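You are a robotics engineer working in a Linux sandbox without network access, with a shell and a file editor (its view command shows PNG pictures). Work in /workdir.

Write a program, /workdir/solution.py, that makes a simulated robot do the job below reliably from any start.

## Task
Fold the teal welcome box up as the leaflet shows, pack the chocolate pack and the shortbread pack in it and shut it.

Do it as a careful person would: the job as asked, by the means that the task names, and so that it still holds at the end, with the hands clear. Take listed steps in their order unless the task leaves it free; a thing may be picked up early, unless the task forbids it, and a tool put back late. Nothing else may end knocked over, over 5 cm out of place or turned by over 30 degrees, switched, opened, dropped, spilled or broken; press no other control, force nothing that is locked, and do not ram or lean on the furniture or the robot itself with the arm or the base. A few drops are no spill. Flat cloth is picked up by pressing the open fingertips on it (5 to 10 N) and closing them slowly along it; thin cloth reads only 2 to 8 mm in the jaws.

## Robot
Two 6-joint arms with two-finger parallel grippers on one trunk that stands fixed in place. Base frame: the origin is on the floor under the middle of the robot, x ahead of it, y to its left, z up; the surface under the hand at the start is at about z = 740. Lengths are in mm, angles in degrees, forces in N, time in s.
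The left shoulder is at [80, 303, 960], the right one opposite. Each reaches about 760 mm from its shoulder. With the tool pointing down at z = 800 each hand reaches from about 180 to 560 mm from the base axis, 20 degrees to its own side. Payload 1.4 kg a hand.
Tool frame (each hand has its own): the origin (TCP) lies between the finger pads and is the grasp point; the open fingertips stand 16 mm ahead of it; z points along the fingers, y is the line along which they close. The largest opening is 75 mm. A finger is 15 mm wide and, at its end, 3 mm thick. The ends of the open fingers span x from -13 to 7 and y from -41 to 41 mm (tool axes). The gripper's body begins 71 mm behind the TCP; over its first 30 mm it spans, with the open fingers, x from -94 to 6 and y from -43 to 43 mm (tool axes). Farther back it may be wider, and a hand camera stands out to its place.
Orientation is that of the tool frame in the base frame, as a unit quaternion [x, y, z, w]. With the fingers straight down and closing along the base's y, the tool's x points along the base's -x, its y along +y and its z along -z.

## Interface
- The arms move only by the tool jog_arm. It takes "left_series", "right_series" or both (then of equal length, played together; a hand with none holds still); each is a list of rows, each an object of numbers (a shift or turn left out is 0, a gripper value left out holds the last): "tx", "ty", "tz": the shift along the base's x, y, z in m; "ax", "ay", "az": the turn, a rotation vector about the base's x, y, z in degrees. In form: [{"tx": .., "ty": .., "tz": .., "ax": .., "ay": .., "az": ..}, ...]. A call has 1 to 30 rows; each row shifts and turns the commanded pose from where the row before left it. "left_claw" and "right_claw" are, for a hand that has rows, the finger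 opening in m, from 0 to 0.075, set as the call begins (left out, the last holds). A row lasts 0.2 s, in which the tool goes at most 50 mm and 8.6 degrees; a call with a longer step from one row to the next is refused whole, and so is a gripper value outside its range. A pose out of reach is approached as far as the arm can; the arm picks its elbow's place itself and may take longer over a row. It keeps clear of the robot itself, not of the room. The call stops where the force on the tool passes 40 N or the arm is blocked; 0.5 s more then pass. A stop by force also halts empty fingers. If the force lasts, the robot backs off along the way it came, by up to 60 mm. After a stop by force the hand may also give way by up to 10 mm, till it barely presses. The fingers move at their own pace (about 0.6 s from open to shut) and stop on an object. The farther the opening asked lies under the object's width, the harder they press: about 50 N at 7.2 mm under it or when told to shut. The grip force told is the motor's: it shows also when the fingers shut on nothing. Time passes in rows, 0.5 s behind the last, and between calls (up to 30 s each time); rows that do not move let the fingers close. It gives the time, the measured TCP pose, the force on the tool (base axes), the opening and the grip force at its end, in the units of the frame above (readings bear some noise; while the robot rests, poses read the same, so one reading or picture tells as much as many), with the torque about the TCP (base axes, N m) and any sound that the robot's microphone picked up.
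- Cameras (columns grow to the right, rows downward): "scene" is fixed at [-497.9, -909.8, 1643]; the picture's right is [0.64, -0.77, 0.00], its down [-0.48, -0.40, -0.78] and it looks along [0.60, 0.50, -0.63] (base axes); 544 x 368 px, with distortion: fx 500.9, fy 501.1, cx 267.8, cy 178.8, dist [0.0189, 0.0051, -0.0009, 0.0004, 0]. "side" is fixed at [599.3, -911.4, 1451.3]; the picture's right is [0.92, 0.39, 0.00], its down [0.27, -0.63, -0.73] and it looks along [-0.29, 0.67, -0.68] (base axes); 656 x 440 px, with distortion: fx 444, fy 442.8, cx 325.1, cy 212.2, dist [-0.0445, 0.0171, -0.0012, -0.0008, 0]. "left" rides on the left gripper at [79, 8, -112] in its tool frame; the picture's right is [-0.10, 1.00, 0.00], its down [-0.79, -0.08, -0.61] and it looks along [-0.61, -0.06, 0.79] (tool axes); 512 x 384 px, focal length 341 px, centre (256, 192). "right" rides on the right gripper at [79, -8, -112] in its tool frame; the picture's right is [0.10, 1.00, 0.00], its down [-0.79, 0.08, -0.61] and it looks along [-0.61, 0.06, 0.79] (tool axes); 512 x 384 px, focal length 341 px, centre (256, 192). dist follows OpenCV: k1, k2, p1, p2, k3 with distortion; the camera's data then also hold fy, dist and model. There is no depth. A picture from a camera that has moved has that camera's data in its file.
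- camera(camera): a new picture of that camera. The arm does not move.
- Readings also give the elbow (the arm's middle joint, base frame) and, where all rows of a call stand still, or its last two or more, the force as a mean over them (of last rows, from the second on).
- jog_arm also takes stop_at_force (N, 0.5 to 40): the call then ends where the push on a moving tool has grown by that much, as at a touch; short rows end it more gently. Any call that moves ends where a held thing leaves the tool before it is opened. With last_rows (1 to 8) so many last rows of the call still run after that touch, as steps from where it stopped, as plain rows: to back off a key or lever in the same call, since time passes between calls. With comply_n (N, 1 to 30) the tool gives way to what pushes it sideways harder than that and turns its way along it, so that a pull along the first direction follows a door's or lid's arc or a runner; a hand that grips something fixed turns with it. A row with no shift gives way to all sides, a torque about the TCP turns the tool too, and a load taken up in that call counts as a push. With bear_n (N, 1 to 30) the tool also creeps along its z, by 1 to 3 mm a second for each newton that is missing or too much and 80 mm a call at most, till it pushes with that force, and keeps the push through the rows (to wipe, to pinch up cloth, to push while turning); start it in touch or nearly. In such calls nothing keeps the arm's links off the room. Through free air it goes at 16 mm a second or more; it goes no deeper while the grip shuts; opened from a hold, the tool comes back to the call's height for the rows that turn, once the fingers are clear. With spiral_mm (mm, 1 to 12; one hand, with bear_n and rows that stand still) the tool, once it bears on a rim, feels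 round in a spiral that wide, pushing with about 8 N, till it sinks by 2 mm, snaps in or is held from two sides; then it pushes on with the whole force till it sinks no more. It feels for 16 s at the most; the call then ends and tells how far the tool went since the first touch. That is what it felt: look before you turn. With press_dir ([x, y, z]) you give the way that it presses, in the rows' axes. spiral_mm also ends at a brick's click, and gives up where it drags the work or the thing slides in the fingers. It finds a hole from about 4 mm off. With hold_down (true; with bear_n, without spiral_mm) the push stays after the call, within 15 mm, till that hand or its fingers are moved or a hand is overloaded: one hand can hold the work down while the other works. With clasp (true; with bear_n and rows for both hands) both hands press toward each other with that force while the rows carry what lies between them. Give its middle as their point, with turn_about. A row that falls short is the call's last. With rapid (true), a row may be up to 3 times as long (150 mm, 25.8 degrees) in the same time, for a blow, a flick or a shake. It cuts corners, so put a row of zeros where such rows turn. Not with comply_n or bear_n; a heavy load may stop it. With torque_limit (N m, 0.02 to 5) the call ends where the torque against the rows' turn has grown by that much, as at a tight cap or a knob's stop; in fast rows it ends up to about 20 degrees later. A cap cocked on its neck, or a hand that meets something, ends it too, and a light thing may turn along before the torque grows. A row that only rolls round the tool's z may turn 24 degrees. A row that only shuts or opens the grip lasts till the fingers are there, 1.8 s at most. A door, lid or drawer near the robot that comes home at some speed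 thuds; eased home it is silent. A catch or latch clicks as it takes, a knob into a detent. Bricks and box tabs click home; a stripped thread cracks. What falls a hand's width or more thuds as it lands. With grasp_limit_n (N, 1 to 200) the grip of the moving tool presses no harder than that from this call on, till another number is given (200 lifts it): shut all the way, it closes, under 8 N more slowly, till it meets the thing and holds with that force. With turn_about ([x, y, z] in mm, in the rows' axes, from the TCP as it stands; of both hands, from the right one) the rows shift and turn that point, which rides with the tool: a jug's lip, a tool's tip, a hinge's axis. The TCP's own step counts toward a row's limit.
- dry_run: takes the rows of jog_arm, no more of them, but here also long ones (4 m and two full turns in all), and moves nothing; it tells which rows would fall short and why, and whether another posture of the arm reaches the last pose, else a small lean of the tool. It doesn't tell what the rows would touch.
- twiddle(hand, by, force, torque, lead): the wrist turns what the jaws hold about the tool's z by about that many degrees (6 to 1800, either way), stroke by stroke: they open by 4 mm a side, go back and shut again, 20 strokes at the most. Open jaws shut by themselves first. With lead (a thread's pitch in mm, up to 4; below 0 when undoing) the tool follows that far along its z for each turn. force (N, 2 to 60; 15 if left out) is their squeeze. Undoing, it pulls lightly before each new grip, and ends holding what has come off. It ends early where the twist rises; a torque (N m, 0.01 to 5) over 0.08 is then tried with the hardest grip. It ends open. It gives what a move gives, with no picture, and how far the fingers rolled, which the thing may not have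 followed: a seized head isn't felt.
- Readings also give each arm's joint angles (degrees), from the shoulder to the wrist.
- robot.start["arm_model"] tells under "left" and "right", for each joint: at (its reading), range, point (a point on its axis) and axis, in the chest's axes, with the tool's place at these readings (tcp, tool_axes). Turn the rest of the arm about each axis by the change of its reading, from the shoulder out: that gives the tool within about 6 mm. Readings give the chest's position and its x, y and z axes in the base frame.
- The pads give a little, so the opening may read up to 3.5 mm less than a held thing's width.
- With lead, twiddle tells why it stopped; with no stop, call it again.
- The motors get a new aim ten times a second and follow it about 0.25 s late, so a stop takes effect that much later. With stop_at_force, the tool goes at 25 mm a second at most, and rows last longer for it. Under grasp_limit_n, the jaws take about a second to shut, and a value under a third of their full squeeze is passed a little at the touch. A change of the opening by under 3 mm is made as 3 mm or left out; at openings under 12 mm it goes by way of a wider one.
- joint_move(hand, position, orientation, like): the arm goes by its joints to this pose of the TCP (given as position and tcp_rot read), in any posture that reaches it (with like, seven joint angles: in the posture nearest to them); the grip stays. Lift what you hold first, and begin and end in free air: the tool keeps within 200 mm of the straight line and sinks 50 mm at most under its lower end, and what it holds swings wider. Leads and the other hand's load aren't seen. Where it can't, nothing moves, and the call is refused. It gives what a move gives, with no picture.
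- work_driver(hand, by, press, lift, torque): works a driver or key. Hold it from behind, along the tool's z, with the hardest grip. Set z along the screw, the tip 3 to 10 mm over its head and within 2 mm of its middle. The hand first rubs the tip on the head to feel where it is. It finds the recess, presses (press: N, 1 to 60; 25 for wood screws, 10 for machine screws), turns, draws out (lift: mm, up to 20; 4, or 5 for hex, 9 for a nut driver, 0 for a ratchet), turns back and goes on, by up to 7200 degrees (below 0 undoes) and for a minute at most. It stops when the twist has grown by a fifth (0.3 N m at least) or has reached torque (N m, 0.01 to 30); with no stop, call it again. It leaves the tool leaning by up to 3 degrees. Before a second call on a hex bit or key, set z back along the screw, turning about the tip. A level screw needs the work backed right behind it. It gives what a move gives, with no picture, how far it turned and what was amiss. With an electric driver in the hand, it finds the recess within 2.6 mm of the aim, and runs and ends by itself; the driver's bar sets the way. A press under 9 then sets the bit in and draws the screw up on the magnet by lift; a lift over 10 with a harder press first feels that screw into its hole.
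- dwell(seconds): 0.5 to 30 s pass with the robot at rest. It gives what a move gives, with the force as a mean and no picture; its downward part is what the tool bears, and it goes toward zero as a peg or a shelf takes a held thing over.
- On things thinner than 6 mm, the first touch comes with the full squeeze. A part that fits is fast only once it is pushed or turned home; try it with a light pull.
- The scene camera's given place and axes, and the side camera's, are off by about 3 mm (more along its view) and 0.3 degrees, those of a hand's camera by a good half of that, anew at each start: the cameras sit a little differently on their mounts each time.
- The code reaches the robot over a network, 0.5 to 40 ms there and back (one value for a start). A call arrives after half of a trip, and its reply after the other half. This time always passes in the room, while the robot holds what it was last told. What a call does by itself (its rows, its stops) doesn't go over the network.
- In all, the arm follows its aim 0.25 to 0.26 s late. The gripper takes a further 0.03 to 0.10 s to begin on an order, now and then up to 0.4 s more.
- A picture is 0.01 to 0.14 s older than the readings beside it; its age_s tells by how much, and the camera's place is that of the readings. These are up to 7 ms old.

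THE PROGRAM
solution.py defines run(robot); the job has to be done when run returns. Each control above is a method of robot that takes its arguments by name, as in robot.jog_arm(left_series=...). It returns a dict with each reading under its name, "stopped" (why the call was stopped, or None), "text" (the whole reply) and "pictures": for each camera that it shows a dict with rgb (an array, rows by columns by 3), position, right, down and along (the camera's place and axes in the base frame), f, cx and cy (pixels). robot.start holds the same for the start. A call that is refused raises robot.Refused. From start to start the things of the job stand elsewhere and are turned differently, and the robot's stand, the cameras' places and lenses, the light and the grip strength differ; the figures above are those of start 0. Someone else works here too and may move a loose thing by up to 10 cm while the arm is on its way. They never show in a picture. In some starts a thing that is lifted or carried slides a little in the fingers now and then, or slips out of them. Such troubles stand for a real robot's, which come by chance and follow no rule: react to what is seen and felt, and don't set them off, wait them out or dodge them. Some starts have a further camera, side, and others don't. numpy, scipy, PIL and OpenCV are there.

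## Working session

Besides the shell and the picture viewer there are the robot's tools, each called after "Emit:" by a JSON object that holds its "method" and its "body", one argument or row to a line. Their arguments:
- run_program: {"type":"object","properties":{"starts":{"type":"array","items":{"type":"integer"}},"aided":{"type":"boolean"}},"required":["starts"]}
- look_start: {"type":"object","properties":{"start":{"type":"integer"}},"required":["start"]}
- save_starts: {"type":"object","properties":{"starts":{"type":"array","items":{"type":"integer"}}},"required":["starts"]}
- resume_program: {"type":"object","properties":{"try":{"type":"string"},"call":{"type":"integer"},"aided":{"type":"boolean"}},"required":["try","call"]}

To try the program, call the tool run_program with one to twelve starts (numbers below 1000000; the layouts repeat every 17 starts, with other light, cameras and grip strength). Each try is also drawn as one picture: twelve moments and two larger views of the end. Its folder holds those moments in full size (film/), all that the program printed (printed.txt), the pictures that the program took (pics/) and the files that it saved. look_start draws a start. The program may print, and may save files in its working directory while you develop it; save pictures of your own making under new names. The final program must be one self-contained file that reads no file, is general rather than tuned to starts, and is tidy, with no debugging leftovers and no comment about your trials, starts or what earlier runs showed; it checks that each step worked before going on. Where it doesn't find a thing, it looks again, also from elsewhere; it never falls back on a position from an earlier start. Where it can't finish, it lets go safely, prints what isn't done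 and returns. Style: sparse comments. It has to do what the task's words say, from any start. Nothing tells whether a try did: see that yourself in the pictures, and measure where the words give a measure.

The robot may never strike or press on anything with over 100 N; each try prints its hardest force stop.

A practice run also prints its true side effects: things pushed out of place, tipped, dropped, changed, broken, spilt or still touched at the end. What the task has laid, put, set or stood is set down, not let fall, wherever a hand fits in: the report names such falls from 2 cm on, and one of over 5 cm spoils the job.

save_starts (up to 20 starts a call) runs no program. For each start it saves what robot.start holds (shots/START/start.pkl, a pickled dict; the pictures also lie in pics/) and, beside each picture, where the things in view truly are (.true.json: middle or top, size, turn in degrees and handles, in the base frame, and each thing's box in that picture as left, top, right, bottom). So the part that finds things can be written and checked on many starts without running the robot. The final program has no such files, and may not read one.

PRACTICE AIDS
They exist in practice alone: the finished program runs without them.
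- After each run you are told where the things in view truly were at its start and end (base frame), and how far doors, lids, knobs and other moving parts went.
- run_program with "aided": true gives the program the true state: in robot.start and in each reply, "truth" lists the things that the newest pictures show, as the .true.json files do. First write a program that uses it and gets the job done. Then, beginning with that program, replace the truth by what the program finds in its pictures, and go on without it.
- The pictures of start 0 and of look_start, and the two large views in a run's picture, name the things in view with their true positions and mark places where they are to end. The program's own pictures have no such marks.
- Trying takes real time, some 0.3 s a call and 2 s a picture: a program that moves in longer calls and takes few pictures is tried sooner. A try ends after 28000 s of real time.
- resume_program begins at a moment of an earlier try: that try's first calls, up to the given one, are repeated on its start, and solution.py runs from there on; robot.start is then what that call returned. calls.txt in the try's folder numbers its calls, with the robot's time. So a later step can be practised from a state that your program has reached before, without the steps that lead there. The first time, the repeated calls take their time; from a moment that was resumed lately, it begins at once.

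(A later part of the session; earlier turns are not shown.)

```bash
cd /workdir/dev; cat job.py plan.py box.py
```

```text
from plan import *


class Cell(Rig):
    """The robot with what it knows of the table."""

    def __init__(self, robot):
        super().__init__(robot)
        self.packs, self.fixtures, self.rim = {}, NOTHING, None
        self.belief = Belief(self.arms, self.packs)
        self.random = np.random.default_rng(0)

    def spot(self, x, y, z=0.0):
        """A point of the box's frame (z over the table) in the room."""
        place = self.belief.place
        return rz(place[2]) @ [x, y, z] + [place[0], place[1], TABLE]

    def way(self, x, y, z=0.0):
        return rz(self.belief.place[2]) @ [x, y, z]

    def in_box(self, p):
        return (p - self.spot(0, 0)) @ rz(self.belief.place[2])

    def space(self, hand, skip=None, postures=None):
        """The room for a hand. Work on the panels in skip leaves these out, and lets the fingertips brush what they hang on."""
        frames = [panel_frame(self.belief.state, name) for name in NAMES]
        clouds = {name: cloud @ R.T + t for name, cloud, (R, t) in zip(NAMES, PANEL_CLOUDS, frames)}
        brushed = clouds.pop(PANELS[skip[0]][0], NOTHING) if skip else NOTHING
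        things = np.vstack([cloud for name, cloud in clouds.items() if name not in (skip or ())] +
                           [surface(pack.corners(), 6) for pack in self.packs.values()] + [NOTHING])
        other = self.arms[OTHER[hand]]
        return Space(self.arms[hand], other, postures or [(other.q, other.width)],
                     things if skip is None else things[things[:, 2] > TABLE + 8], brushed, self.fixtures)

    def beside(self, move):
        """The room for the other hand during a move."""
        arm = self.arms[move.hand]
        return self.space(OTHER[move.hand], (), [(arm.solve(*pose[:2])[0], pose[2]) for pose in move.outline(True)])

    def choose(self, moves, skip):
        """The moves that fit while the other hand is parked, best first. A move has a hand, an outline of poses and a cost."""
        spaces = {hand: self.space(hand, skip, [(ik(OTHER[hand], *HOME[OTHER[hand]])[0], 75)]) for hand in SIGN}
        for move in moves:
            move.fit = spaces[move.hand].rate(move.outline())
        return sorted((move for move in moves if move.fit > 0), key=lambda move: move.cost - move.fit)

    def route(self, hand, goal, width, space=None, room=25.0):
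        """Joint rows from here to the goal angles that keep clear of everything, or None."""
        arm, space = self.arms[hand], space or self.space(hand)
        start = arm.aim if arm.synced else arm.q
        width = max(width, arm.width)
        ends = [np.array(space.gaps(q, width)) for q in (start, goal)]

        def raised(q, by):
            p, R = fk(hand, q)
            inward = unit([60 - p[0], 300 * SIGN[hand] - p[1], 0])
            for lean, back in ((0, 0), (10, 0), (20, 0), (20, 40), (30, 80)):
                up, margin = ik(hand, p + by * UP + back * inward, rot(np.cross(UP, inward) * lean * RAD) @ R)
                if margin > 0.05:
                    return up
            return q

        def clear(rows):
            tips = np.array([fk(hand, q)[0] for q in [start] + rows])
            gone = np.r_[0, np.cumsum(np.linalg.norm(np.diff(tips, axis=0), axis=1))][1:]
            for q, s in zip(rows, gone):
                need = np.minimum(room, np.minimum(ends[0] + 0.25 * s, ends[1] + 0.25 * (gone[-1] - s)) - 3)
                if (np.array(space.gaps(q, width)) < need).any():
                    return False
            return True
        home = ik(hand, *HOME[hand])[0]
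        for first, last, via in ((0, 0, []), (0, 60, []), (60, 0, []), (60, 60, []), (120, 120, []), (200, 200, []),
                                 (60, 60, [home]), (140, 140, [home]), (220, 220, [home])):
            stops = [start] + ([raised(start, first)] if first else []) + via + ([raised(goal, last)] if last else []) + [goal]
            if clear([q for a, b in zip(stops, stops[1:]) for q in joint_line(hand, a, b, 20, 5)]):
                return [q for a, b in zip(stops, stops[1:]) for q in joint_line(hand, a, b)]
        return None

    def travel(self, hand, p, R, width=None, room=25.0):
        arm = self.arms[hand]
        if not arm.synced:
            self.sync(arm)
        goal, margin = arm.solve(p, R)
        rows = self.route(hand, goal, arm.width if width is None else width, room=room) if margin > 0.02 else None
        if rows is None:
            raise Trouble(f'the {hand} hand has no free way to {np.round(p)}')
        self.run_rows(hand, rows, width)

    def run_rows(self, hand, rows, width=None):
        arm = self.arms[hand]
        rows = rows[:-1] + [rows[-1] + 0.3 * (([arm.aim] + rows)[-2] - rows[-1]), rows[-1]]
        moved = rows[-1] - ([arm.aim] * 3 + rows)[-4]
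        if self.play({hand: [arm.command(q) for q in rows]}, None if width is None else {hand: width}):
            arm.learn(moved * (moved * arm.push > 0) * (np.abs(arm.push) == 1))

    def picture(self, name):
        return self.robot.camera(camera=name)['pictures'][name]

    def look(self, name, *sweep):
        return self.belief.update(name, self.picture(name), *sweep)[1] > SURE

    def worth(self, hand, q):
        """How much a picture from these joint angles would tell."""
        belief, arm = self.belief, self.arms[hand]
        blank = dict(rgb=np.zeros((384, 512, 3), np.uint8), f=340.6, cx=256, cy=192)
        kept, arm.q = arm.q, q
        view = belief.view(hand, blank)
        A = belief.sensitivity(hand, blank)
        arm.q = kept
        uv, _, J, _ = visible_edges(view, belief.place, belief.angles)
        J = J[view.inside(uv, 100, 15)]
        H = J.T @ J
        noise = np.diag(np.r_[np.full(3, 0.6), np.full(3, 0.12 * RAD), np.zeros(len(H) - 6)] ** 2)
        H = H @ np.linalg.inv(np.eye(len(H)) + noise @ H)
        return np.linalg.slogdet(np.eye(len(H)) + A @ belief.P @ A.T @ H)[1] * min(1, len(J) / 60)

    def vantage(self, hand, centre, spread, distances, worth, sight=(-0.42, 0, 0.9), tries=24):
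        """Take the hand's camera to the best of some places from which it sees a point."""
        arm, space = self.arms[hand], self.space(hand)
        if not arm.synced:
            self.sync(arm)
        unsure = np.sqrt(np.trace(self.belief.P[self.belief.SLOT[hand], self.belief.SLOT[hand]][3:6, 3:6])) > 4 * RAD
        options = []
        for _ in range(800):
            aim = centre + np.r_[self.random.uniform(-spread, spread, 2), 0]
            ahead = bearing(hand, aim)
            R = leaning(ahead + self.random.uniform(-90, 90), self.random.uniform(-10, 40), ahead + 180 + self.random.uniform(-95, 95))
            way = R @ unit(sight)
            p = aim - way * self.random.uniform(*distances) - R @ arm.mount[0]
            q, margin = ik(hand, p, R)
            if margin > 0.15 and way[2] < -0.5 and abs(p[1]) < 540 and min(space.gaps(q, 75)) > (60 if unsure else 35):
                options.append((worth(q, way) - 0.7 * np.abs(q - arm.q).max(), len(options), q))
                if len(options) == tries:
                    break
        for _, _, q in sorted(options, reverse=True)[:6]:
            rows = self.route(hand, q, 75, space, 45 if unsure else 25)
            if rows:
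                self.run_rows(hand, rows, 75)
                return True
        return False

    def survey(self, hand, at=None, spread=110.0, sweep=()):
        """Look at the box from where the hand's camera learns most about it."""
        return (self.vantage(hand, self.spot(0, 30) if at is None else at, spread, (210, 360), lambda q, way: self.worth(hand, q))
                and self.look(hand, *sweep))

    def peer(self, hand, at, distance, sight=(-0.42, 0, 0.9)):
        """A steep view of a point on the table, or None."""
        if self.vantage(hand, np.r_[at[:2], TABLE], 8, (distance, distance + 70), lambda q, way: -20 * way[2], sight):
            return self.belief.view(hand, self.picture(hand))
        return None

    def locate(self, hand):
        for tries in range(6):
            if self.survey(hand):
                return
            self.belief.loosen(5, 2, 2 * tries)
            if tries % 2:
                self.look('scene')
        raise Trouble('the box is not to be seen where it was')

    def check(self, hand, name, spread=10.0):
        """See where a crease has come to rest."""
        self.belief.expect(name, self.belief.angle(name), spread)
        self.belief.loosen(6, 2)
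        k, scores = NAMES.index(name), np.zeros(len(SWEEP))
        for tries in range(5):
            R, t = (part[k] for part in panel_frames(self.belief.place, self.belief.angles))
            seen = self.survey(hand, (R @ OUTLINES[k].mean(0) + t) * [1, 1, 0] + TABLE * UP, 45 + 15 * tries, (name, scores))
            lead = scores.max() - scores[np.abs(SWEEP - SWEEP[scores.argmax()]) > 12].max()
            if seen and lead > 16 - 4 * tries and self.belief.doubt(name) < 2 + tries:
                return self.belief.angle(name)
            self.belief.expect(name, self.belief.angle(name), spread)
            if not seen:
                self.belief.loosen(creases=6)
        raise Trouble(f'the {name} is not to be seen')

    def park(self, hand):
        if np.linalg.norm(self.arms[hand].pose()[0] - HOME[hand][0]) > 40:
            self.travel(hand, *HOME[hand])


def bearing(hand, p):
    return np.degrees(np.arctan2(p[1] - 300 * SIGN[hand], p[0] - 60))


OTHER = {'left': 'right', 'right': 'left'}
HOME = {h: (np.array([290, 400 * s, 990.0]), leaning(20 * s, 15, 180 + 20 * s)) for h, s in SIGN.items()}
from table import *
from functools import lru_cache
from scipy.spatial import ConvexHull, cKDTree

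# ---------------------------------------------------------------- room to move


def surface(corners, step):
    points = [corners]
    for a, b, c in corners[ConvexHull(corners).simplices]:
        n = int(max(np.linalg.norm(b - a), np.linalg.norm(c - a), np.linalg.norm(c - b)) / step) + 1
        i, j = np.indices((n + 1, n + 1)).reshape(2, -1)
        points.append(a + (np.outer(i, b - a) + np.outer(j, c - a))[i + j <= n] / n)
    points = np.vstack(points)
    return points[np.unique(np.round(points / step), axis=0, return_index=True)[1]]


@lru_cache(None)
def hand_cloud(width):
    return np.vstack([surface(piece, 6 if k in (0, 4) else 14) for k, piece in enumerate(hand_pieces(width))])


PANEL_CLOUDS = []
for _k in range(len(NAMES)):
    _cells = np.argwhere(BLANK[::5 * FINE, ::5 * FINE] == _k)[:, ::-1] * 5.0 - [160, 210]
    PANEL_CLOUDS.append(np.vstack([np.c_[_cells, np.zeros(len(_cells))], EDGE_POINT[EDGE_PANEL == _k]]))


def box_cloud(place, angles):
    return np.vstack([c @ R.T + t for c, R, t in zip(PANEL_CLOUDS, *panel_frames(place, angles))])


def box_distance(points, corners):
    return np.linalg.norm(np.maximum(np.maximum(corners.min(0) - points, points - corners.max(0)), 0), axis=1).min()


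MAST = cuboid((-60, -50, 0), (45, 50, 1500))
NOTHING = np.array([[3000, 0, 1000.0]])


class Space:
    """What one hand has to keep clear of."""

    def __init__(self, arm, other, postures, things, brushed, fixtures):
        """postures: the joint angles and openings that the other arm has or will have."""
        self.arm = arm
        poses = [(*real_fk(other.hand, q, other.cal), width) for q, width in postures]
        self.other_hand = cKDTree(np.vstack([hand_cloud(round(width)) @ R.T + p for p, R, width in poses]))
        self.other_arm = cKDTree(np.vstack([arm_spine(other.hand, q) for q, _ in postures]))
        self.things, self.brushed, self.fixtures = cKDTree(things), cKDTree(brushed), cKDTree(fixtures)

    def guarded(self, q, width):
        """Distance of a commanded pose from where the robot's own guard would hold it back."""
        p, R = fk(self.arm.hand, q)
        local = hand_cloud(round(width))
        return min(box_distance(local[local[:, 0] < 8] @ R.T + p, PLATFORM) - 43,
                   box_distance(local[local[:, 0] >= 8] @ R.T + p, PLATFORM) - 29)

    def rate(self, poses):
        """How well the hand fits into these poses (position, axes, opening, push): 1 is roomy, under 0 it does not."""
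        solved = [self.arm.solve(*pose[:2]) for pose in poses]
        marks = [min(margin for _, margin in solved) / RAD - 6]
        if marks[0] < 0 or max(np.abs(a[0] - b[0]).max() for a in solved for b in solved) > 3.3:
            return -1.0
        work = rest = guard = np.inf
        for (p, R, width, push), (q, _) in zip(poses, solved):
            local = hand_cloud(round(width))
            cloud = local @ R.T + p
            upper = cloud[local[:, 2] < -20]
            work = min(work, self.things.query(cloud, distance_upper_bound=20)[0].min(),
                       self.brushed.query(upper, distance_upper_bound=20)[0].min(), upper[:, 2].min() - TABLE)
            rest = min(rest, self.gaps(q, width)[1])
            lead = self.arm.strain(q, push)
            guard = min(guard, self.guarded(q, width), self.guarded(q + lead, width))
            marks.append(min((q + lead - Q_LO).min(), (Q_HI - q - lead).min()) / RAD - 3)
        self.marks = np.array([min(marks) / 16, (work - 4) / 14, (rest - 10) / 25, (guard - 8) / 20])
        return min(self.marks.min(), 1)

    def gaps(self, q, width):
        """Distances to the work and the table, and to the robot and the furniture."""
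        p, R = real_fk(self.arm.hand, q, self.arm.cal)
        cloud, spine = hand_cloud(round(width)) @ R.T + p, arm_spine(self.arm.hand, q)

        def near(tree, points, bound=70):
            return min(tree.query(points, distance_upper_bound=bound)[0].min(), bound)
        work = min(near(self.things, cloud), cloud[:, 2].min() - TABLE)
        rest = min(near(self.other_hand, cloud), near(self.other_arm, cloud, 112) - 42, near(self.other_hand, spine, 112) - 42,
                   near(self.other_arm, spine, 154) - 84, near(self.fixtures, cloud), near(self.fixtures, spine, 112) - 42,
                   box_distance(cloud, PLATFORM) - 12, self.guarded(q, width) + 15, box_distance(cloud, MAST), box_distance(spine, MAST) - 42)
        return work, rest


def joint_line(hand, a, b, step=40.0, turn=7.0):
    reach = np.linalg.norm(jacobian(hand, (a + b) / 2) @ (b - a) * [1, 1, 1, 0, 0, 0])
    n = int(np.ceil(max(reach / step, np.abs(b - a).max() / RAD / turn, 1)))
    return [a + (b - a) * (k + 1) / n for k in range(n)]


def frame(z, y):
    """Tool axes with the fingers along z and closing as nearly along y as can be."""
    z = unit(z)
    y = unit(y - z * (z @ y))
    return np.c_[np.cross(y, z), y, z]


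def heading(degrees):
    return np.array([np.cos(degrees * RAD), np.sin(degrees * RAD), 0])


def leaning(toward, lean, spin):
    """Tool axes: fingers down with the camera on the side spin, then tipped by lean so that they point toward a heading."""
    return rot(np.cross(heading(toward), UP) * lean * RAD) @ rz((spin - 180) * RAD) @ DOWN
from arm import *

# ---------------------------------------------------------------- the box

HALF = 1.5
FLOOR = TABLE + HALF


def mirrored(points):
    return [(-x, y) for x, y in points][::-1]


def make_panels():
    """Name: parent, a point of the crease, the crease's axis, outline on the flat blank (x right, y to the lid)."""
    def both(half):
        return half + mirrored(half)
    panels = {
        'base': (None, None, None, both([(91.5, -81.5), (91.5, 81.5)])),
        'front': ('base', (0, -81.5), (-1, 0), both([(93.5, -130.7), (93.5, -81.5)])),
        'top': ('front', (0, -130.7), (-1, 0), both([(88.5, -137.4), (88.5, -130.7)])),
        'inner': ('top', (0, -137.4), (-1, 0),
                  both([(34, -185.5), (35, -188.6), (66, -188.6), (67, -185.5), (86, -185.5), (88.5, -137.4)])),
        'back': ('base', (0, 81.5), (1, 0), both([(91, 81.5), (91, 130.6)])),
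        'lid': ('back', (0, 130.6), (1, 0), both([(87.2, 130.6), (87.2, 283.7)])),
        'flap': ('lid', (0, 283.7), (1, 0), both([(82.3, 283.7), (71, 324.5)]))}
    halves = {
        'side': ('base', (91.5, 0), (0, -1), [(91.5, -78.3), (140.7, -78.3), (140.7, 78.3), (91.5, 78.3)]),
        'front ear': ('side', (0, -78.3), (-1, 0), [(95, -139), (129, -139), (138.7, -118.2), (138.7, -78.3), (95, -78.3)]),
        'back ear': ('side', (0, 78.3), (1, 0), [(95, 78.3), (138.7, 78.3), (138.7, 114), (129, 135), (95, 135)]),
        'wing': ('lid', (87.2, 0), (0, -1),
                 [(87.2, 137.3), (99.6, 141), (110.2, 152), (120.4, 168), (128, 182), (128, 262), (87.2, 277.3)])}
    for sign, mark in ((1, '+'), (-1, '-')):
        for name, (parent, at, axis, outline) in halves.items():
            panels[name + mark] = (parent + mark if parent == 'side' else parent, (sign * at[0], at[1]),
                                   (axis[0], sign * axis[1]), outline if sign > 0 else mirrored(outline))
    return panels


PANELS = make_panels()
NAMES = list(PANELS)
CREASES = NAMES[1:]
OUTLINES = [np.array([(x, y, 0.0) for x, y in PANELS[n][3]]) for n in NAMES]
MOVED_BY = np.zeros((len(NAMES), len(CREASES)), bool)
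for _k, _name in enumerate(CREASES):
    MOVED_BY[_k + 1] = MOVED_BY[NAMES.index(PANELS[_name][0])]
    MOVED_BY[_k + 1, _k] = True
CREASE_AT, CREASE_AXIS = (np.array([(*PANELS[name][k], 0.0) for name in CREASES]) for k in (1, 2))


def panel_frames(place, angles):
    """Rotation and shift of each panel from the flat blank to the room; place is x, y and yaw."""
    Rs, ts = [rz(place[2])], [np.array([place[0], place[1], FLOOR])]
    for name, angle in zip(CREASES, angles):
        parent, at, axis, _ = PANELS[name]
        k, at = NAMES.index(parent), np.array([*at, 0.0])
        turn = rot(np.array([*axis, 0.0]) * angle)
        Rs.append(Rs[k] @ turn)
        ts.append(ts[k] + Rs[k] @ (at - turn @ at))
    return np.array(Rs), np.array(ts)


def panel_frame(state, name):
    """One panel's frame. A state is the place, the creases' angles, and how far the box is tipped over its edges."""
    parent, at, axis, _ = PANELS[name]
    if parent is None:
        turn, edge = rx(state[-2]) @ ry(-state[-1]), np.array([-95 * np.sign(state[-1]), -82 * np.sign(state[-2]), 0])
        return rz(state[2]) @ turn, rz(state[2]) @ (edge - turn @ edge) + [state[0], state[1], FLOOR]
    (R, t), at = panel_frame(state, parent), np.array([*at, 0.0])
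    turn = rot(np.array([*axis, 0.0]) * state[3 + CREASES.index(name)])
    return R @ turn, t + R @ (at - turn @ at)


def shaped(state, shape):
    """A state with other angles (degrees, by crease) or another place."""
    state = state.copy()
    for name, value in shape.items():
        if name == 'place':
            state[:3] = value
        else:
            state[3 + (CREASES + ['pitch', 'roll']).index(name)] = value * RAD
    return state


def edge_samples(step=5.0):
    """Points on the panels' edges: panel, point, outward normal, and the crease that the edge lies on or -1."""
    out = []
    for k, outline in enumerate(OUTLINES):
        for a, b in zip(outline, np.roll(outline, -1, 0)):
            length = np.linalg.norm(b - a)
            along = (b - a) / length
            normal = np.array([along[1], -along[0], 0])
            crease = -1
            for c, name in enumerate(CREASES):
                parent, at, axis, _ = PANELS[name]
                on_line = all(abs((e[0] - at[0]) * axis[1] - (e[1] - at[1]) * axis[0]) < 0.01 for e in (a, b))
                if on_line and NAMES[k] in (name, parent):
                    crease = c
            if length > 11:
                out += [(k, a + along * t, normal, crease) for t in np.linspace(3, length - 3, int(length / step))]
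    return [np.array(column) for column in zip(*out)]


EDGE_PANEL, EDGE_POINT, EDGE_NORMAL, EDGE_CREASE = edge_samples()
FINE = 4
BLANK = np.full((560 * FINE, 320 * FINE), -1, np.int16)
for _k, _outline in enumerate(OUTLINES):
    cv2.fillPoly(BLANK, [np.int32(np.round((_outline[:, :2] + [160, 210]) * FINE * 16))], _k, shift=4)


def cast(origin, rays, Rs, ts):
    """The panel that each ray from one point meets first (or -1), and whether it meets a teal face or a cut edge."""
    o = np.float32(np.einsum('ki,kij->kj', origin - ts, Rs))
    d = np.float32(Rs.transpose(0, 2, 1) @ rays.T)
    d[:, 2] = np.where(np.abs(d[:, 2]) < 1e-6, 1e-6, d[:, 2])
    own = np.arange(len(NAMES))[:, None]
    best, face = np.full(d[:, 0].shape, np.inf, np.float32), None
    for level in (-1, 0, 1):
        s = (level * HALF * np.sign(d[:, 2]) - o[:, 2:]) / d[:, 2]
        cell = cv2.remap(BLANK, *(np.clip(o[:, j:j + 1] + (160, 210)[j] + s * d[:, j], -9, 600) * FINE for j in (0, 1)),
                         cv2.INTER_NEAREST, borderValue=-1)
        face = cell >= 0 if face is None else face
        best = np.where((cell == own) & (s > 0), np.minimum(best, s), best)
    first, each = best.argmin(0), np.arange(len(rays))
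    met = np.isfinite(best[first, each])
    return np.where(met, first, -1), met & face[first, each]
```

```bash
cd /workdir/dev; cat ears.py front.py lid.py shut.py
```

```text
from folds import *


class Ears(Folder):
    def twists(self, name, hand, shift, radii, leans):
        """Grips from the upper end of a panel's crease, which turn it over by the wrist."""
        low, down = self.belief.angle(name), -np.sign(Crease(self.belief.state, name, 0).axis[2])
        return [Grip(self, name, hand, flip, down * (90 - lean), shift, radii[flip * down > 0],
                     [({}, 0, 0), ({name: high}, 0, 8), ({name: sets_to(high) + 3}, 0, 0)], abs(lean) / 200 + (142 - high) / 40)
                for flip in (1, -1) for high in (142, 132, 115, 95, 75, 60) for lean in leans if sets_to(high) > low + 4]

    def fold_ear(self, name):
        hand = 'left' if 'front' in name else 'right'
        spots = [(x, y) for x in (-40, 40) for y in (-106, -50, 50, 106, 190)]
        self.work(f'turn the {name}', lambda: self.twists(name, hand, 117 if '+' in name else -117, {True: 37, False: 26}, range(-30, 46, 15)),
                  carried_by('side' + name[-1]), lambda: self.weights(OTHER[hand], spots, 10))
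        return self.check(hand, name)
from ears import *


class Roll(Crease):
    """One fingertip pushes the inner wall over and down; then the other backs the front wall and the jaws close."""
    reach, wide = 36.0, 54.0

    def __init__(self, cell, hand, flip, lean, tilt):
        super().__init__(cell.belief.state, 'front', 0)
        self.hand, self.flip, self.tilt, self.options = hand, flip, tilt, (hand, flip, lean, tilt)
        self.R = frame(-UP + np.tan(lean * RAD) * self.axis, -flip * self.out)
        self.tip = np.array([lowest_corner(self.R, [0])[0], flip * self.wide / 2, 16])
        self.start = cell.belief.angle('front'), cell.belief.angle('top') + cell.belief.angle('inner')
        self.cost = abs(lean) / 200 + abs(tilt - 30) / 60

    def touch(self, front, bend, gap=0.0):
        reach = np.interp(front, (40, 90), (24, self.reach))
        return (self.origin + 49.2 * self.along(front) + 6.7 * self.along(front + np.clip(bend - 8, 0, 90)) +
                reach * self.along(front + bend) - (HALF + gap) * self.along(front + bend + 90))

    def pose(self, front, bend, gap=0.0):
        R = rot(-self.axis * self.tilt * np.clip((125 - bend) / 65, 0, 1) * RAD) @ self.R
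        return self.touch(front, bend, gap) - R @ self.tip, R

    def clamp(self, width, inside, height=18.0):
        """The inner fingertip so far inside the front wall's crease."""
        return self.origin - inside * self.out + height * UP - self.R @ [self.tip[0], self.flip * width / 2, 16], self.R

    def outline(self, shared=False):
        return [(*self.pose(*self.start, 30), self.wide, 0 * UP), (*self.clamp(12, 10), 12, -3 * UP)] + [
            (*self.pose(90, bend), self.wide, -12 * UP) for bend in (60, 95, 140)]


class Press:
    """Both open fingertips pressing on top of the front wall, over its tabs."""

    def __init__(self, cell, hand, flip, lean):
        self.hand, self.width, self.push, self.options = hand, 60, -22 * UP, (hand, flip, lean)
        self.R = frame(-UP + np.tan(lean * RAD) * cell.way(0, 1), flip * cell.way(1, 0))
        self.tip = lowest_corner(self.R, [0]) if abs(lean) > 5 else np.array([0, 0, 16.0])
        self.p = cell.spot(0, -78.1, 52.2) - self.R @ self.tip
        self.cost = give(cell, hand, (self.p, self.R), self.push) / 300

    def outline(self):
        return [(self.p, self.R, self.width, self.push), (self.p + 60 * UP, self.R, self.width, 0 * UP)]


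class Front(Ears):
    def bend(self):
        """How far the inner wall is turned against the front wall."""
        return self.belief.angle('top') + self.belief.angle('inner')

    def start_front(self):
        """Tip the blank by a side, so that a finger gets under the inner wall, and give that its first bend."""
        hand = self.work('bend the inner wall', lambda: [
            Scoop(self, 'top', self.bend(), 'left', flip, lean, shift,
                  [({'top': low, 'roll': 12}, 0, 0), ({'top': 80}, 0, 8), ({'top': sets_to(80) + 3}, 0, 0)], abs(lean) / 200 + low / 60 - shift / 200)
            for flip in (1, -1) for low in (45, 55, 65) for lean in range(-45, 46, 15) for shift in (0, 25)],
            FRONT, lambda: self.props('right', ['side+'], 0, roll=12))
        return self.check(hand, 'top')

    def raise_front(self):
        """Carry the front wall up by the inner wall's edge, and then bend it well over at its top."""
        hand = self.work('raise the front', lambda: [
            Scoop(self, 'top', self.bend(), 'left', flip, lean, 0,
                  [({'top': low, 'inner': 0}, 0, 0), ({'top': 77}, 0, 0), ({'front': 90, 'top': 12}, 3, 7), ({'front': 50, 'top': 52}, 0, 0),
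                   ({'front': 26, 'top': high}, -2, 8), ({'front': 40, 'top': 62, 'inner': 5}, 0, 0)], abs(lean) / 200 + (low - high) / 60, 4)
            for flip in (1, -1) for low in (65, 72) for high in (109, 116, 122) for lean in range(-45, 46, 15)],
            FRONT, lambda: self.weights('right', [(x, y) for x in (-30, 0, 30) for y in (-25, 0, 20)], 16))
        return self.check(hand, 'front')

    def seat_front(self):
        """Press the rolled wall down till its tabs click into their slots."""
        press, _ = self.plan('press the front wall home', lambda: [
            Press(self, hand, flip, lean) for hand in SIGN for flip in (1, -1) for lean in (-20, -10, 0, 10, 20)], NAMES)
        hand = press.hand
        self.travel(hand, press.p + 30 * UP, press.R, press.width)
        self.land(hand, press.p, press.R, press.tip)
        for force in (5, 10, 15, 20, 24):
            self.follow({hand: [(press.p, press.R, -force * UP)]}, point=press.tip)
            self.note(f'press {force}', hand, self.arms[hand].force, self.heard)
            if self.locked() and force > 12:
                break
        self.wait(4)
        self.unhold(press)
        self.locate(hand)

    def locked(self):
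        return self.heard.count('click') > 1

    def roll_front(self):
        roll, hold = self.plan('roll the inner wall in', lambda: [
            Roll(self, 'left', flip, lean, tilt) for flip in (1, -1) for lean in range(-30, 31, 15) for tilt in (28, 35)],
            NAMES, lambda: self.weights('right', [(x, y) for x in (-40, 0, 40) for y in (50, 106, 160)], 14))
        hand, (front, bend), arm = roll.hand, roll.start, self.arms[roll.hand]
        self.travel(hand, *roll.pose(front, bend, 30), roll.wide)
        self.go(hand, *roll.pose(front, bend, 4), 10)
        for a in (0, 0.25, 0.5, 0.75):
            self.follow({hand: [roll.pose(front + (90 - front) * t, bend + (80 - bend) * t) for t in np.linspace(a, a + 0.25, 4)]})
            p, R = arm.pose()
            self.note('over', None, self.in_box(p + R @ roll.tip))
        force = 2.0
        for bend in (92, 104, 116, 128, 140):
            way = roll.along(bend + 180)
            for _ in range(7):
                self.follow({hand: [(*roll.pose(90, bend), force * way)]}, point=roll.tip)
                p, R = arm.pose()
                short = (roll.touch(90, bend) - p - R @ roll.tip) @ way
                self.note(f'roll {bend}', None, self.in_box(p + R @ roll.tip), f'f {force:.1f} short {short:.0f}', self.heard)
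                force = np.clip(force + np.clip(short / 5, -3, 2.5), 0, 18)
                if short < 5:
                    break
        inside = (roll.origin - p - R @ roll.tip) @ roll.out
        for width in (47, 40, 33, 27, 21, 15, 10):
            inside = min(inside - 0.5, width - HALF)
            self.follow({hand: [(*roll.clamp(width, inside), -3 * UP)]}, {hand: width})
            self.note(f'clamp {width}', hand, arm.grip, self.heard)
        self.grip(hand, 5)
        self.note('squeeze', hand, arm.grip, self.heard)
        self.wait(4)
        self.grip(hand, arm.width + 14)
        self.note('open', hand, arm.grip, self.heard)
        self.go(hand, *roll.clamp(10, 8.5, 125), 12)
        self.unhold(hold)
        self.note('off', hand)
        for name in FRONT + ['side+', 'side-', 'front ear+', 'front ear-']:
            self.belief.expect(name, 90, 4)
        self.check(hand, 'front', 4)
from front import *

LID = carried_by('back')


class Lay:
    """Shut fingertips that push the open lid down onto the table."""
    hand = 'right'

    def __init__(self, cell, turn, lean):
        self.state, self.options, ahead = cell.belief.state, (turn, lean), cell.belief.place[2] / RAD + 180
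        self.angles = {name: cell.belief.angle(name) for name in ('back', 'lid')}
        self.R = leaning(ahead + turn, lean, ahead + 180)
        self.cost = abs(lean - 10) / 100 + abs(turn) / 300

    def pose(self, share, gap=0.0, force=0.0):
        R, t = panel_frame(shaped(self.state, {name: share * angle for name, angle in self.angles.items()}), 'lid')
        return R @ [0, 205, HALF + gap] + t - self.R @ lowest_corner(self.R, (-3, 3)), self.R, -force * UP

    def outline(self, shared=False):
        return [(*self.pose(*stage)[:2], 0, 0 * UP) for stage in ((1, 35), (0, 0), (0, 80))]


class Lid(Front):
    def swing(self):
        """The lid's angle from the table behind the box."""
        return self.belief.angle('back') + self.belief.angle('lid')

    def steadying(self):
        return self.props('left', ['front'], 8)

    def raise_back(self):
        """Roll the tray over its back edge, so that the table folds the back wall up against it."""
        grip, _ = self.plan('roll the tray over', lambda: [
            Grip(self, 'front', 'right', flip, lean, shift, 22, [({}, 0, 0), ({'pitch': -high}, 0, 0), ({'pitch': 0, 'back': sets_to(high)}, 0, 0)],
                 abs(lean) / 200 + abs(shift) / 500 - high / 40)
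            for flip in (1, -1) for lean in range(-45, 46, 15) for shift in (0, -25, 25) for high in (60, 70, 80, 88)], FRONT)
        hand, (p, R) = grip.hand, grip.pose(grip.states[0])
        if self.seize(grip):
            self.follow({hand: [(*grip.pose(state), -5 * UP) for state in grip.steps(1, 1.5)]}, point=(self.spot(0, 81.5) - p) @ R)
            self.note('roll', hand, np.degrees(rotvec(self.arms[hand].pose()[1] @ R.T)))
            self.wait(9)
            self.follow({hand: [grip.pose(state) for state in grip.steps(2)]})
            self.belief.assume(grip.states[-1])
            self.belief.expect('lid', self.belief.angle('lid'), 3)
        self.release(grip, grip.states[0])
        return self.check(hand, 'back')

    def lift_lid(self):
        """Carry the back wall upright by the lid's flap, and fold the flap in if it is not yet."""
        def grips():
            rest = self.belief.angle('flap')
            ends = [[({'back': back, 'flap': high}, 0, 8), ({'back': 40, 'flap': sets_to(high) + 3}, 0, 0)]
                    for back, high in ((35, 110), (25, 110), (25, 95))] if rest < 44 else [[({'back': 36}, 0, 0)]]
            return [Scoop(self, 'flap', rest, 'right', flip, lean, shift,
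                          [({'flap': low}, 0, 0), ({'back': 50, 'flap': rest}, 0, 0), ({'back': top}, 0, 8), ({'back': 50}, 0, 0)] + end,
                          abs(lean) / 200 + (low - top - sum(end[0][0].values())) / 60 + abs(shift) / 1000)
                    for flip in (1, -1) for lean in range(-45, 46, 15) for shift in (0, -25, 25)
                    for low in (max(rest, 20), max(rest + 12, 40)) for top in (90, 76, 62) for end in ends]
        hand = self.work('take hold of the flap', grips, ['flap'] if self.swing() > 12 else LID[::-1], self.steadying)
        self.check(hand, 'back')
        return self.check(hand, 'flap')

    def fold_wing(self, name):
        hand = self.work(f'turn the {name}', lambda: [
            Scoop(self, name, self.belief.angle(name), 'right', flip, lean, shift,
                  [({name: low}, 0, 0), ({name: high}, 0, 9), ({name: sets_to(high) + 4}, 0, 0)], abs(lean) / 200 + (low - high) / 60 + abs(shift - 222) / 200)
            for flip in (1, -1) for low in (50, 60) for high in (98, 110, 125) for lean in range(-75, 76, 15) for shift in (222, 245)],
            [name], self.steadying)
        self.check(hand, 'back')
        return self.check(hand, name)

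    def lay_lid(self):
        """Lay the lid back on the table, where its wings can be creased hard."""
        lay, hold = self.plan('lay the lid down', lambda: [Lay(self, turn, lean) for turn in (-45, 0, 45) for lean in (0, 10, 20, 30)],
                              LID, self.steadying)
        self.travel(lay.hand, *lay.pose(1, 35)[:2], 0)
        self.follow({lay.hand: [lay.pose(1, 10)] + [lay.pose(share) for share in np.linspace(1, 0, 12)] + [lay.pose(0, 0, 4)]})
        self.wait(10)
        self.follow({lay.hand: [lay.pose(0, gap) for gap in (0, 10, 30, 60, 80)]})
        self.unhold(hold)
        self.belief.expect('lid', 0, 2)
        self.belief.expect('back', 0, 3)
        return self.check(lay.hand, 'back')
from lid import *


class Pin(Hold):
    """Shut fingertips on top of the front wall, leaning away from the lid's way."""

    def __init__(self, cell, x, turn, lean, spin):
        ahead = cell.belief.place[2] / RAD + 90 + turn
        self.hand, self.push, self.options = 'left', -12 * UP, (x, turn, lean, spin)
        self.R = leaning(ahead, lean, ahead + spin)
        self.tip = lowest_corner(self.R, (-3, 3)) * [0, 1, 1]
        self.p = cell.spot(x, -77, 52.2) - self.R @ self.tip
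        self.path = self.p[None]
        self.cost = abs(turn) / 150 + abs(x) / 100 + (60 - lean) / 60


class Shut:
    """The open jaws over the lid's end. One fingertip pushes the lid, whose angle counts from the table behind the box;
    near the end the other hooks the flap in."""
    hand, wide, narrow, reach, bent = 'right', 75.0, 50.0, 120.0, 114.0

    def __init__(self, cell, flip, side, x):
        self.state, self.flip, self.side, self.x, self.options = cell.belief.state, flip, side, x, (flip, side, x)
        self.rest, self.flap = cell.belief.angle('lid'), cell.belief.angle('flap')
        self.start = cell.belief.angle('back') + self.rest
        self.across, self.back = cell.way(1, 0), cell.way(0, 1)
        self.cost = abs(side) / 150 + abs(x) / 100

    def face(self, name, angle, y, flap=0.0, upright=90.0):
        """A point on the outer face of the lid or the flap, and the way into that face."""
        back = min(angle - self.rest, upright)
        R, t = panel_frame(shaped(self.state, {'back': back, 'lid': angle - back, 'flap': flap}), name)
        return R @ [self.x, y, -HALF] + t, R[:, 2]

    def pose(self, point, jaws, width):
        """The pushing fingertip at a point, with the other one lying from it along jaws."""
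        R = rot(jaws * self.side * RAD) @ frame(np.cross(self.across, jaws), self.flip * jaws)
        return point - R @ [lowest_corner(R, [0])[0] * bool(self.side), -self.flip * width / 2, 16], R

    def push(self, angle, width, gap=0.0, force=0.0):
        lean = np.interp(angle, (90, 150), (35, 16))
        point, way = self.face('lid', angle, 130.6 + self.reach)
        gap += (153 - self.reach) * max(np.tan((90 - lean - angle) * RAD), 0) if angle < 90 else 0
        return (*self.pose(point - gap * way, rot(-self.across * lean * RAD) @ -self.back, width), force * way)

    def hook(self, angle, flap):
        tip, way = self.face('flap', angle, 283.7 + np.interp(angle, (152, 168), (29, 24)), flap, 85)
        end, down = self.face('lid', angle, 283.7, 0, 85)
        along = np.cross(self.across, down)
        depth = (tip - end) @ down
        point = tip - depth * down + along * np.sqrt(self.narrow ** 2 - depth ** 2)
        return (*self.pose(point, unit(tip - point), self.narrow), max(flap - self.flap, 0) / 14 * (self.back - 0.4 * UP) - UP)

    def short(self, arm, pose):
        """How far the hand has stayed over its place."""
        return (arm.pose()[0] - pose[0]) @ unit(pose[2])

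    def outline(self, shared=False):
        angles = (140,) if shared else (self.start, 65, 90, 115, 140)
        return [(*self.push(angle, self.wide)[:2], self.wide, 0 * UP) for angle in angles] + [
            (*pose[:2], self.narrow, pose[2]) for pose in (self.hook(152, self.bent), self.hook(168, self.bent - 4), self.push(180, self.narrow, 0, 6))]


class Closer(Lid):
    def close(self):
        shut, pin = self.plan('shut the lid', lambda: [
            Shut(self, flip, side, x) for flip in (1, -1) for side in range(-30, 31, 15) for x in (-12, 12)], LID, lambda: self.choose([
                Pin(self, x, turn, lean, spin) for x in (-20, 20) for turn in range(-45, 46, 15) for lean in (52, 60) for spin in (90, 270)], NAMES), 8)
        hand, arm = shut.hand, self.arms[shut.hand]
        p, R, _ = shut.push(shut.start, shut.wide, 12)
        self.travel(hand, p - 90 * R[:, 2], R, shut.wide)
        self.go(hand, p, R, 12)
        for a, b in ((shut.start - 2, 90), (90, 126), (126, 135), (135, 144)):
            self.follow({hand: [shut.push(angle, shut.wide, 0, 1.0 * (angle > 90)) for angle in np.arange(a + 2, b + 1, 2)]})
            self.note(f'lid {b}', hand, shut.short(arm, shut.push(b, shut.wide, 0, 1)), arm.force)
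        self.follow({hand: [shut.push(angle, shut.narrow, 0, 1) for angle in (146, 149, 152)]}, {hand: shut.narrow})
        self.note('narrow', hand, shut.short(arm, shut.push(152, shut.narrow, 0, 1)))
        save(self, 'half')
        lead = np.zeros(3)
        steps = [(152, flap) for flap in np.linspace(shut.flap, shut.bent, 4)] + [(158, shut.bent - 2), (163, shut.bent - 4), (168, shut.bent - 6)]
        tip = np.array([0, shut.flip * 25, 16])
        for a, b in zip(steps, steps[1:]):
            poses = [shut.hook(*stage) for stage in np.linspace(a, b, 3)[1:]]
            for _ in range(3):
                self.follow({hand: [(p + lead, R, force) for p, R, force in poses]}, rest=0, point=tip)
                at, axes = arm.pose()
                short = poses[-1][0] + poses[-1][1] @ tip - at - axes @ tip
                lead = np.clip(lead + 0.8 * short, -25, 25)
                self.note('hook', None, b, self.in_box(poses[-1][0] + poses[-1][1] @ tip), self.in_box(at + axes @ tip), np.degrees(rotvec(axes @ poses[-1][1].T)))
                if short @ shut.back < 3 or b[1] < 100:
                    break
                poses = poses[-1:]
        self.go(hand, *shut.push(170, shut.narrow)[:2], 8, force=-UP)
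        self.note('unhooked', hand)
        for force in (2, 4, 7):
            self.follow({hand: [shut.push(180, shut.narrow, 0, force)] * 2})
            self.note(f'home {force}', hand, arm.force)
        self.wait(10)
        self.follow({hand: [shut.push(180, shut.narrow, 0, 3)] + [shut.push(180, shut.narrow, gap) for gap in (0, 15, 40, 70, 100)]})
        self.note('free', hand)
        self.wait(6)
        self.unhold(pin)
        for name in LID:
            self.belief.expect(name, 90, 2)
        self.check('left', 'lid', 4)
```

```bash
cd /workdir/dev; cat table.py; cat mock.py; cat /tmp/ed.py; cat M
```

```text
from see import *

# ---------------------------------------------------------------- the leaflet, the table and the packs

SLOPE = np.array([0.5, 0, 0.866])
DRAWINGS = [(u, w) for w in (221, 134) for u in (-150, -50, 52, 150)] + [(-100, 46), (100, 46)]
MARGINS = [(u, w) for w in (180, 92) for u in (-150, -50, 50, 150)] + [(-180, 46), (0, 46), (180, 46)]
PACKS = {'chocolate': (115.0, 50.0, 19.0), 'shortbread': (110.0, 52.0, 21.0)}


def on_leaflet(places, points):
    """Points of the leaflet (to the right, up its slope) in the room; a place is the middle of its foot and its turn."""
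    u, w = np.array(points, float).T
    c, s = np.cos(places[..., 2:]), np.sin(places[..., 2:])
    x, y = SLOPE[0] * w, -u
    return np.stack([places[..., :1] + c * x - s * y, places[..., 1:2] + s * x + c * y, TABLE + 4 + SLOPE[2] * w + 0 * c], -1)


def find_leaflet(views):
    """The leaflet's place by its teal drawings, and how well they match, up to 1."""
    points = [(u + du, w + dw) for u, w in DRAWINGS for du, dw in ((-16, 6), (16, -6))] + MARGINS
    weights = np.r_[np.full(2 * len(DRAWINGS), 0.5 / len(DRAWINGS)), np.full(len(MARGINS), -1.5 / len(MARGINS))]
    tints = [cv2.GaussianBlur(np.clip((view.teal - np.median(view.teal) - 0.03) / 0.08, 0, 1) * (view.hidden == 0), (0, 0), 1.5) for view in views]

    def match(places):
        spots, total = on_leaflet(places, points), 0
        for view, tint in zip(views, tints):
            uv, depth = view.project(spots)
            total = total + (sample(tint, uv) * view.inside(uv, depth)) @ weights
        return total / len(views)

    def around(place, steps, counts):
        return place + (np.indices(2 * np.array(counts) + 1).reshape(3, -1).T - counts) * steps
    coarse = np.vstack([places[np.argsort(match(places))[-3:]] for places in
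                        (around([680, -150, turn * RAD], (12, 12, 0), (24, 48, 0)) for turn in range(-48, 49, 6))])
    fine = np.vstack([around(place, (3, 3, 1.5 * RAD), (4, 4, 3)) for place in coarse[np.argsort(match(coarse))[-6:]]])
    scores = match(fine)
    return fine[scores.argmax()], scores.max()


def leaflet_corners(place):
    face = on_leaflet(place, [(u, w) for u in (-210, 210) for w in (0, 300)])
    return np.vstack([face, face[::2] + rz(place[2]) @ [195, 0, 0]])


def balanced(view):
    """The picture's three colours, each as a share of the table's."""
    uv, depth = view.project(table_grid()[95:165, 140:310])
    colours = sample(view.rgb, uv)[view.inside(uv, depth) & (sample(view.hidden, uv) == 0)] + 2
    beige = colours[(np.abs(colours[:, 1:] / colours[:, :1] - [0.88, 0.68]) < [0.1, 0.14]).all(1) & (colours[:, 0] > 50)]
    return np.moveaxis((view.rgb + 2) / (np.median(beige, 0) if len(beige) > 30 else [160, 143, 112]), -1, 0)


def from_above(view, image, z=TABLE):
    """An image of votes laid on the table's grid."""
    uv, depth = view.project(table_grid(z))
    return sample(np.float32(image), uv) * (view.inside(uv, depth) & (sample(view.hidden, uv) == 0))


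def find_rim(views):
    """How near and how far to the left the table top reaches, as far as the views show it."""
    votes = 0
    for view in views:
        red, green, blue = balanced(view)
        beige = (np.abs(blue / red - 0.97) < 0.14) & (np.abs(green / red - 1) < 0.06) & (red > 0.35)
        votes = votes + from_above(view, np.where(beige, 1, np.where(view.teal > view.level, 0, -1)))
    top = cv2.morphologyEx(np.uint8(votes > 0), cv2.MORPH_OPEN, np.ones((5, 5), np.uint8))
    near = [np.argmax(column) for column in top.T[150:310] if column.any()]
    left = [len(row) - 1 - np.argmax(row[::-1]) for row in top[95:165] if row.any()]
    return GRID_ORIGIN + GRID_STEP * np.array([np.percentile(near, 25), np.median(left)]) if near and left else None


class Pack:
    def __init__(self, size, centre, yaw):
        self.size, self.centre, self.yaw = np.array(size, float), np.array(centre, float), yaw

    def corners(self, margin=0.0):
        return cuboid(-self.size / 2 - margin, self.size / 2 + margin) @ rz(self.yaw).T + self.centre

    def moved(self, x, y, z, turn):
        return Pack(self.size, self.centre + [x, y, z], self.yaw + turn)


def pack_votes(view, name):
    red, green, blue = balanced(view) * np.array([1, 0.89, 0.7])[:, None, None]
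    hue, depth = (green - blue) / np.maximum(red - blue, 0.02), (red - blue) / (red + blue)
    found = (hue > 0.15) & (hue < 0.52) & (depth > 0.16) & (red < 0.85) if name == 'chocolate' else (hue > 0.53) & (hue < 0.9) & (depth > 0.36)
    found = cv2.morphologyEx(cv2.medianBlur(np.uint8(found), 3), cv2.MORPH_CLOSE, np.ones((7, 7), np.uint8))
    return np.where(view.hidden > 0, 0, 2.0 * found - 1).astype(np.float32)


def find_pack(view, name, floor=TABLE):
    """A pack as it lies flat or on its edge in a view, and the share of it that shows in its colour; or None and 0."""
    votes = pack_votes(view, name)
    length, width, height = PACKS[name]
    grid = from_above(view, votes, floor + 0.7 * height)
    grid[(table_grid()[..., 0] > 800) | (np.abs(table_grid()[..., 1]) > 620)] = -1
    _, labels, stats, _ = cv2.connectedComponentsWithStats(np.uint8(grid > 0))
    areas = stats[1:, 4] * GRID_STEP ** 2
    if not len(areas) or areas.max() < 1000:
        return None, 0.0
    cells = np.argwhere(labels == 1 + np.abs(np.log(areas / 7000)).argmin()) * GRID_STEP + GRID_ORIGIN
    axis = np.linalg.eigh(np.cov(cells.T))[1][:, 1]

    def covered(pack):
        image = np.zeros(votes.shape, np.uint8)
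        view.fill(image, pack.corners(), hull=True)
        return votes[image > 0]
    fits = []
    for size in ((length, width, height), (length, height, width)):
        pack = Pack(size, [*cells.mean(0), floor + size[2] / 2], np.arctan2(axis[1], axis[0]))
        score = covered(pack).sum()
        for step in (16, 8, 4, 2, 1, 0.5):
            for _ in range(6):
                c, s = step * np.cos(pack.yaw), step * np.sin(pack.yaw)
                tries = [pack.moved(*(sign * np.array(move))) for move in ((c, s, 0, 0), (-s, c, 0, 0), (0, 0, 0, step / 50)) for sign in (1, -1)]
                scores = [covered(other).sum() for other in tries]
                if max(scores) <= score:
                    break
                pack, score = tries[np.argmax(scores)], max(scores)
        fits.append((score * (1.0 if fits else 1.08), pack))
    score, pack = max(fits, key=lambda fit: fit[0])
    uv, depth = view.project(pack.corners())
    return pack, (covered(pack) > 0).sum() / max(cv2.contourArea(cv2.convexHull(np.float32(uv))), len(covered(pack)), 1)
import os, sys, runpy, time, pickle, json, glob, numpy as np
S = int(sys.argv[1]) if len(sys.argv) > 1 else None
D = f'/tmp/mock{"" if S is None else S}'
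os.environ['MOCK'] = '1'; os.makedirs(D, exist_ok=True); os.chdir(D)
from scipy.spatial.transform import Rotation as Rot
G = runpy.run_path('/workdir/solution.py'); G = G['run'].__globals__
class Mock:
    class Refused(Exception): pass
    def __init__(s): s.start = {} if S is None else pickle.load(open(f'/workdir/shots/{S}/start.pkl', 'rb')); s.t = 0; s.n = 0
    def adopt(s, job): s.job = job; s.w = {h: a.width for h, a in job.arms.items()}
    def reply(s):
        r = {'stopped': None, 'text': '', 'time': s.t}; s.n += 1
        for h, a in s.job.arms.items():
            p, R = G['fk'](h, a.aim)
            r.update({h + '_position': p, h + '_tcp_rot': Rot.from_matrix(R).as_quat(), h + '_width': s.w[h], h + '_wrist_force': [0, 0, 20], h + '_grip_force': 9})
        return r
    def jog_arm(s, **k):
        for h in s.w:
            if h + '_claw' in k: assert 0 <= k[h + '_claw'] <= .075 and h + '_series' in k; s.w[h] = 9 if k[h + '_claw'] == .003 else max(k[h + '_claw'] * 1000, 2)
            s.t += .2 * len(k.get(h + '_series', []))
        return s.reply()
    def joint_move(s, **k): return s.reply()
    def dwell(s, seconds): s.t += seconds; return s.reply()
m = Mock(); t = time.time()
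Job = G['Job']
def explore(J):
    m.adopt(J)
    T = {t['name']: t for f in glob.glob(f'/workdir/shots/{S}/pics/*.true.json') for t in json.load(open(f))['things']}
    b = T['teal welcome box']; J.belief.place[:] = [*b['centre'][:2], b['yaw'] * G['RAD']]
    J.fixtures = G['surface'](G['leaflet_corners'](pickle.load(open('/workdir/dev/leaflets.pkl', 'rb'))[S]), 12)
    J.rim = np.array([270 if S in (1, 2, 4, 5, 8, 11, 12, 16) else 160, 352.])
    J.belief.P *= 0.01
    for n, size in G['PACKS'].items(): t = T[n + ' pack']; J.packs[n] = G['Pack'](size, t['centre'], t['yaw'] * G['RAD'])
    J.park('left'); J.park('right')
Job.explore = explore
Job.spot_pack = lambda J, name: J.packs[name]
Job.survey = lambda J, *a, **k: True
seat = Job.seat_front
def seat2(J): seat(J); J.heard += 'click click'
Job.seat_front = seat2
pry = Job.pry
def pry2(J, name): pry(J, name); J.belief.expect(name, 22, 1)
Job.pry = pry2
try: G['run'](m)
finally: print(S, 'mock calls', m.n, 'sim', round(m.t), 'real', round(time.time() - t))
import os
os.chdir('/workdir/dev')
def sub(f, a, b, n=1):
    s = open(f).read(); assert a in s, (f, a); open(f, 'w').write(s.replace(a, b) if n == 0 else s.replace(a, b, n))
def cut(f, a, b, new=''):
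    s = open(f).read(); i = s.index(a); j = s.index(b, i) if b else len(s); open(f, 'w').write(s[:i] + new + s[j:])
#!/bin/bash
/workdir/dev/L ${1:-170} ${2:-400} 's/ T \([0-9]*,-*[0-9]*\) y/ \1 y/; s/; the commanded.*//; s/np.float64//g; s/\(\.[0-9]\)[0-9]\{4,\}/\1/g; s/  */ /g' | grep -vE "${3:-^look| nip}"
```

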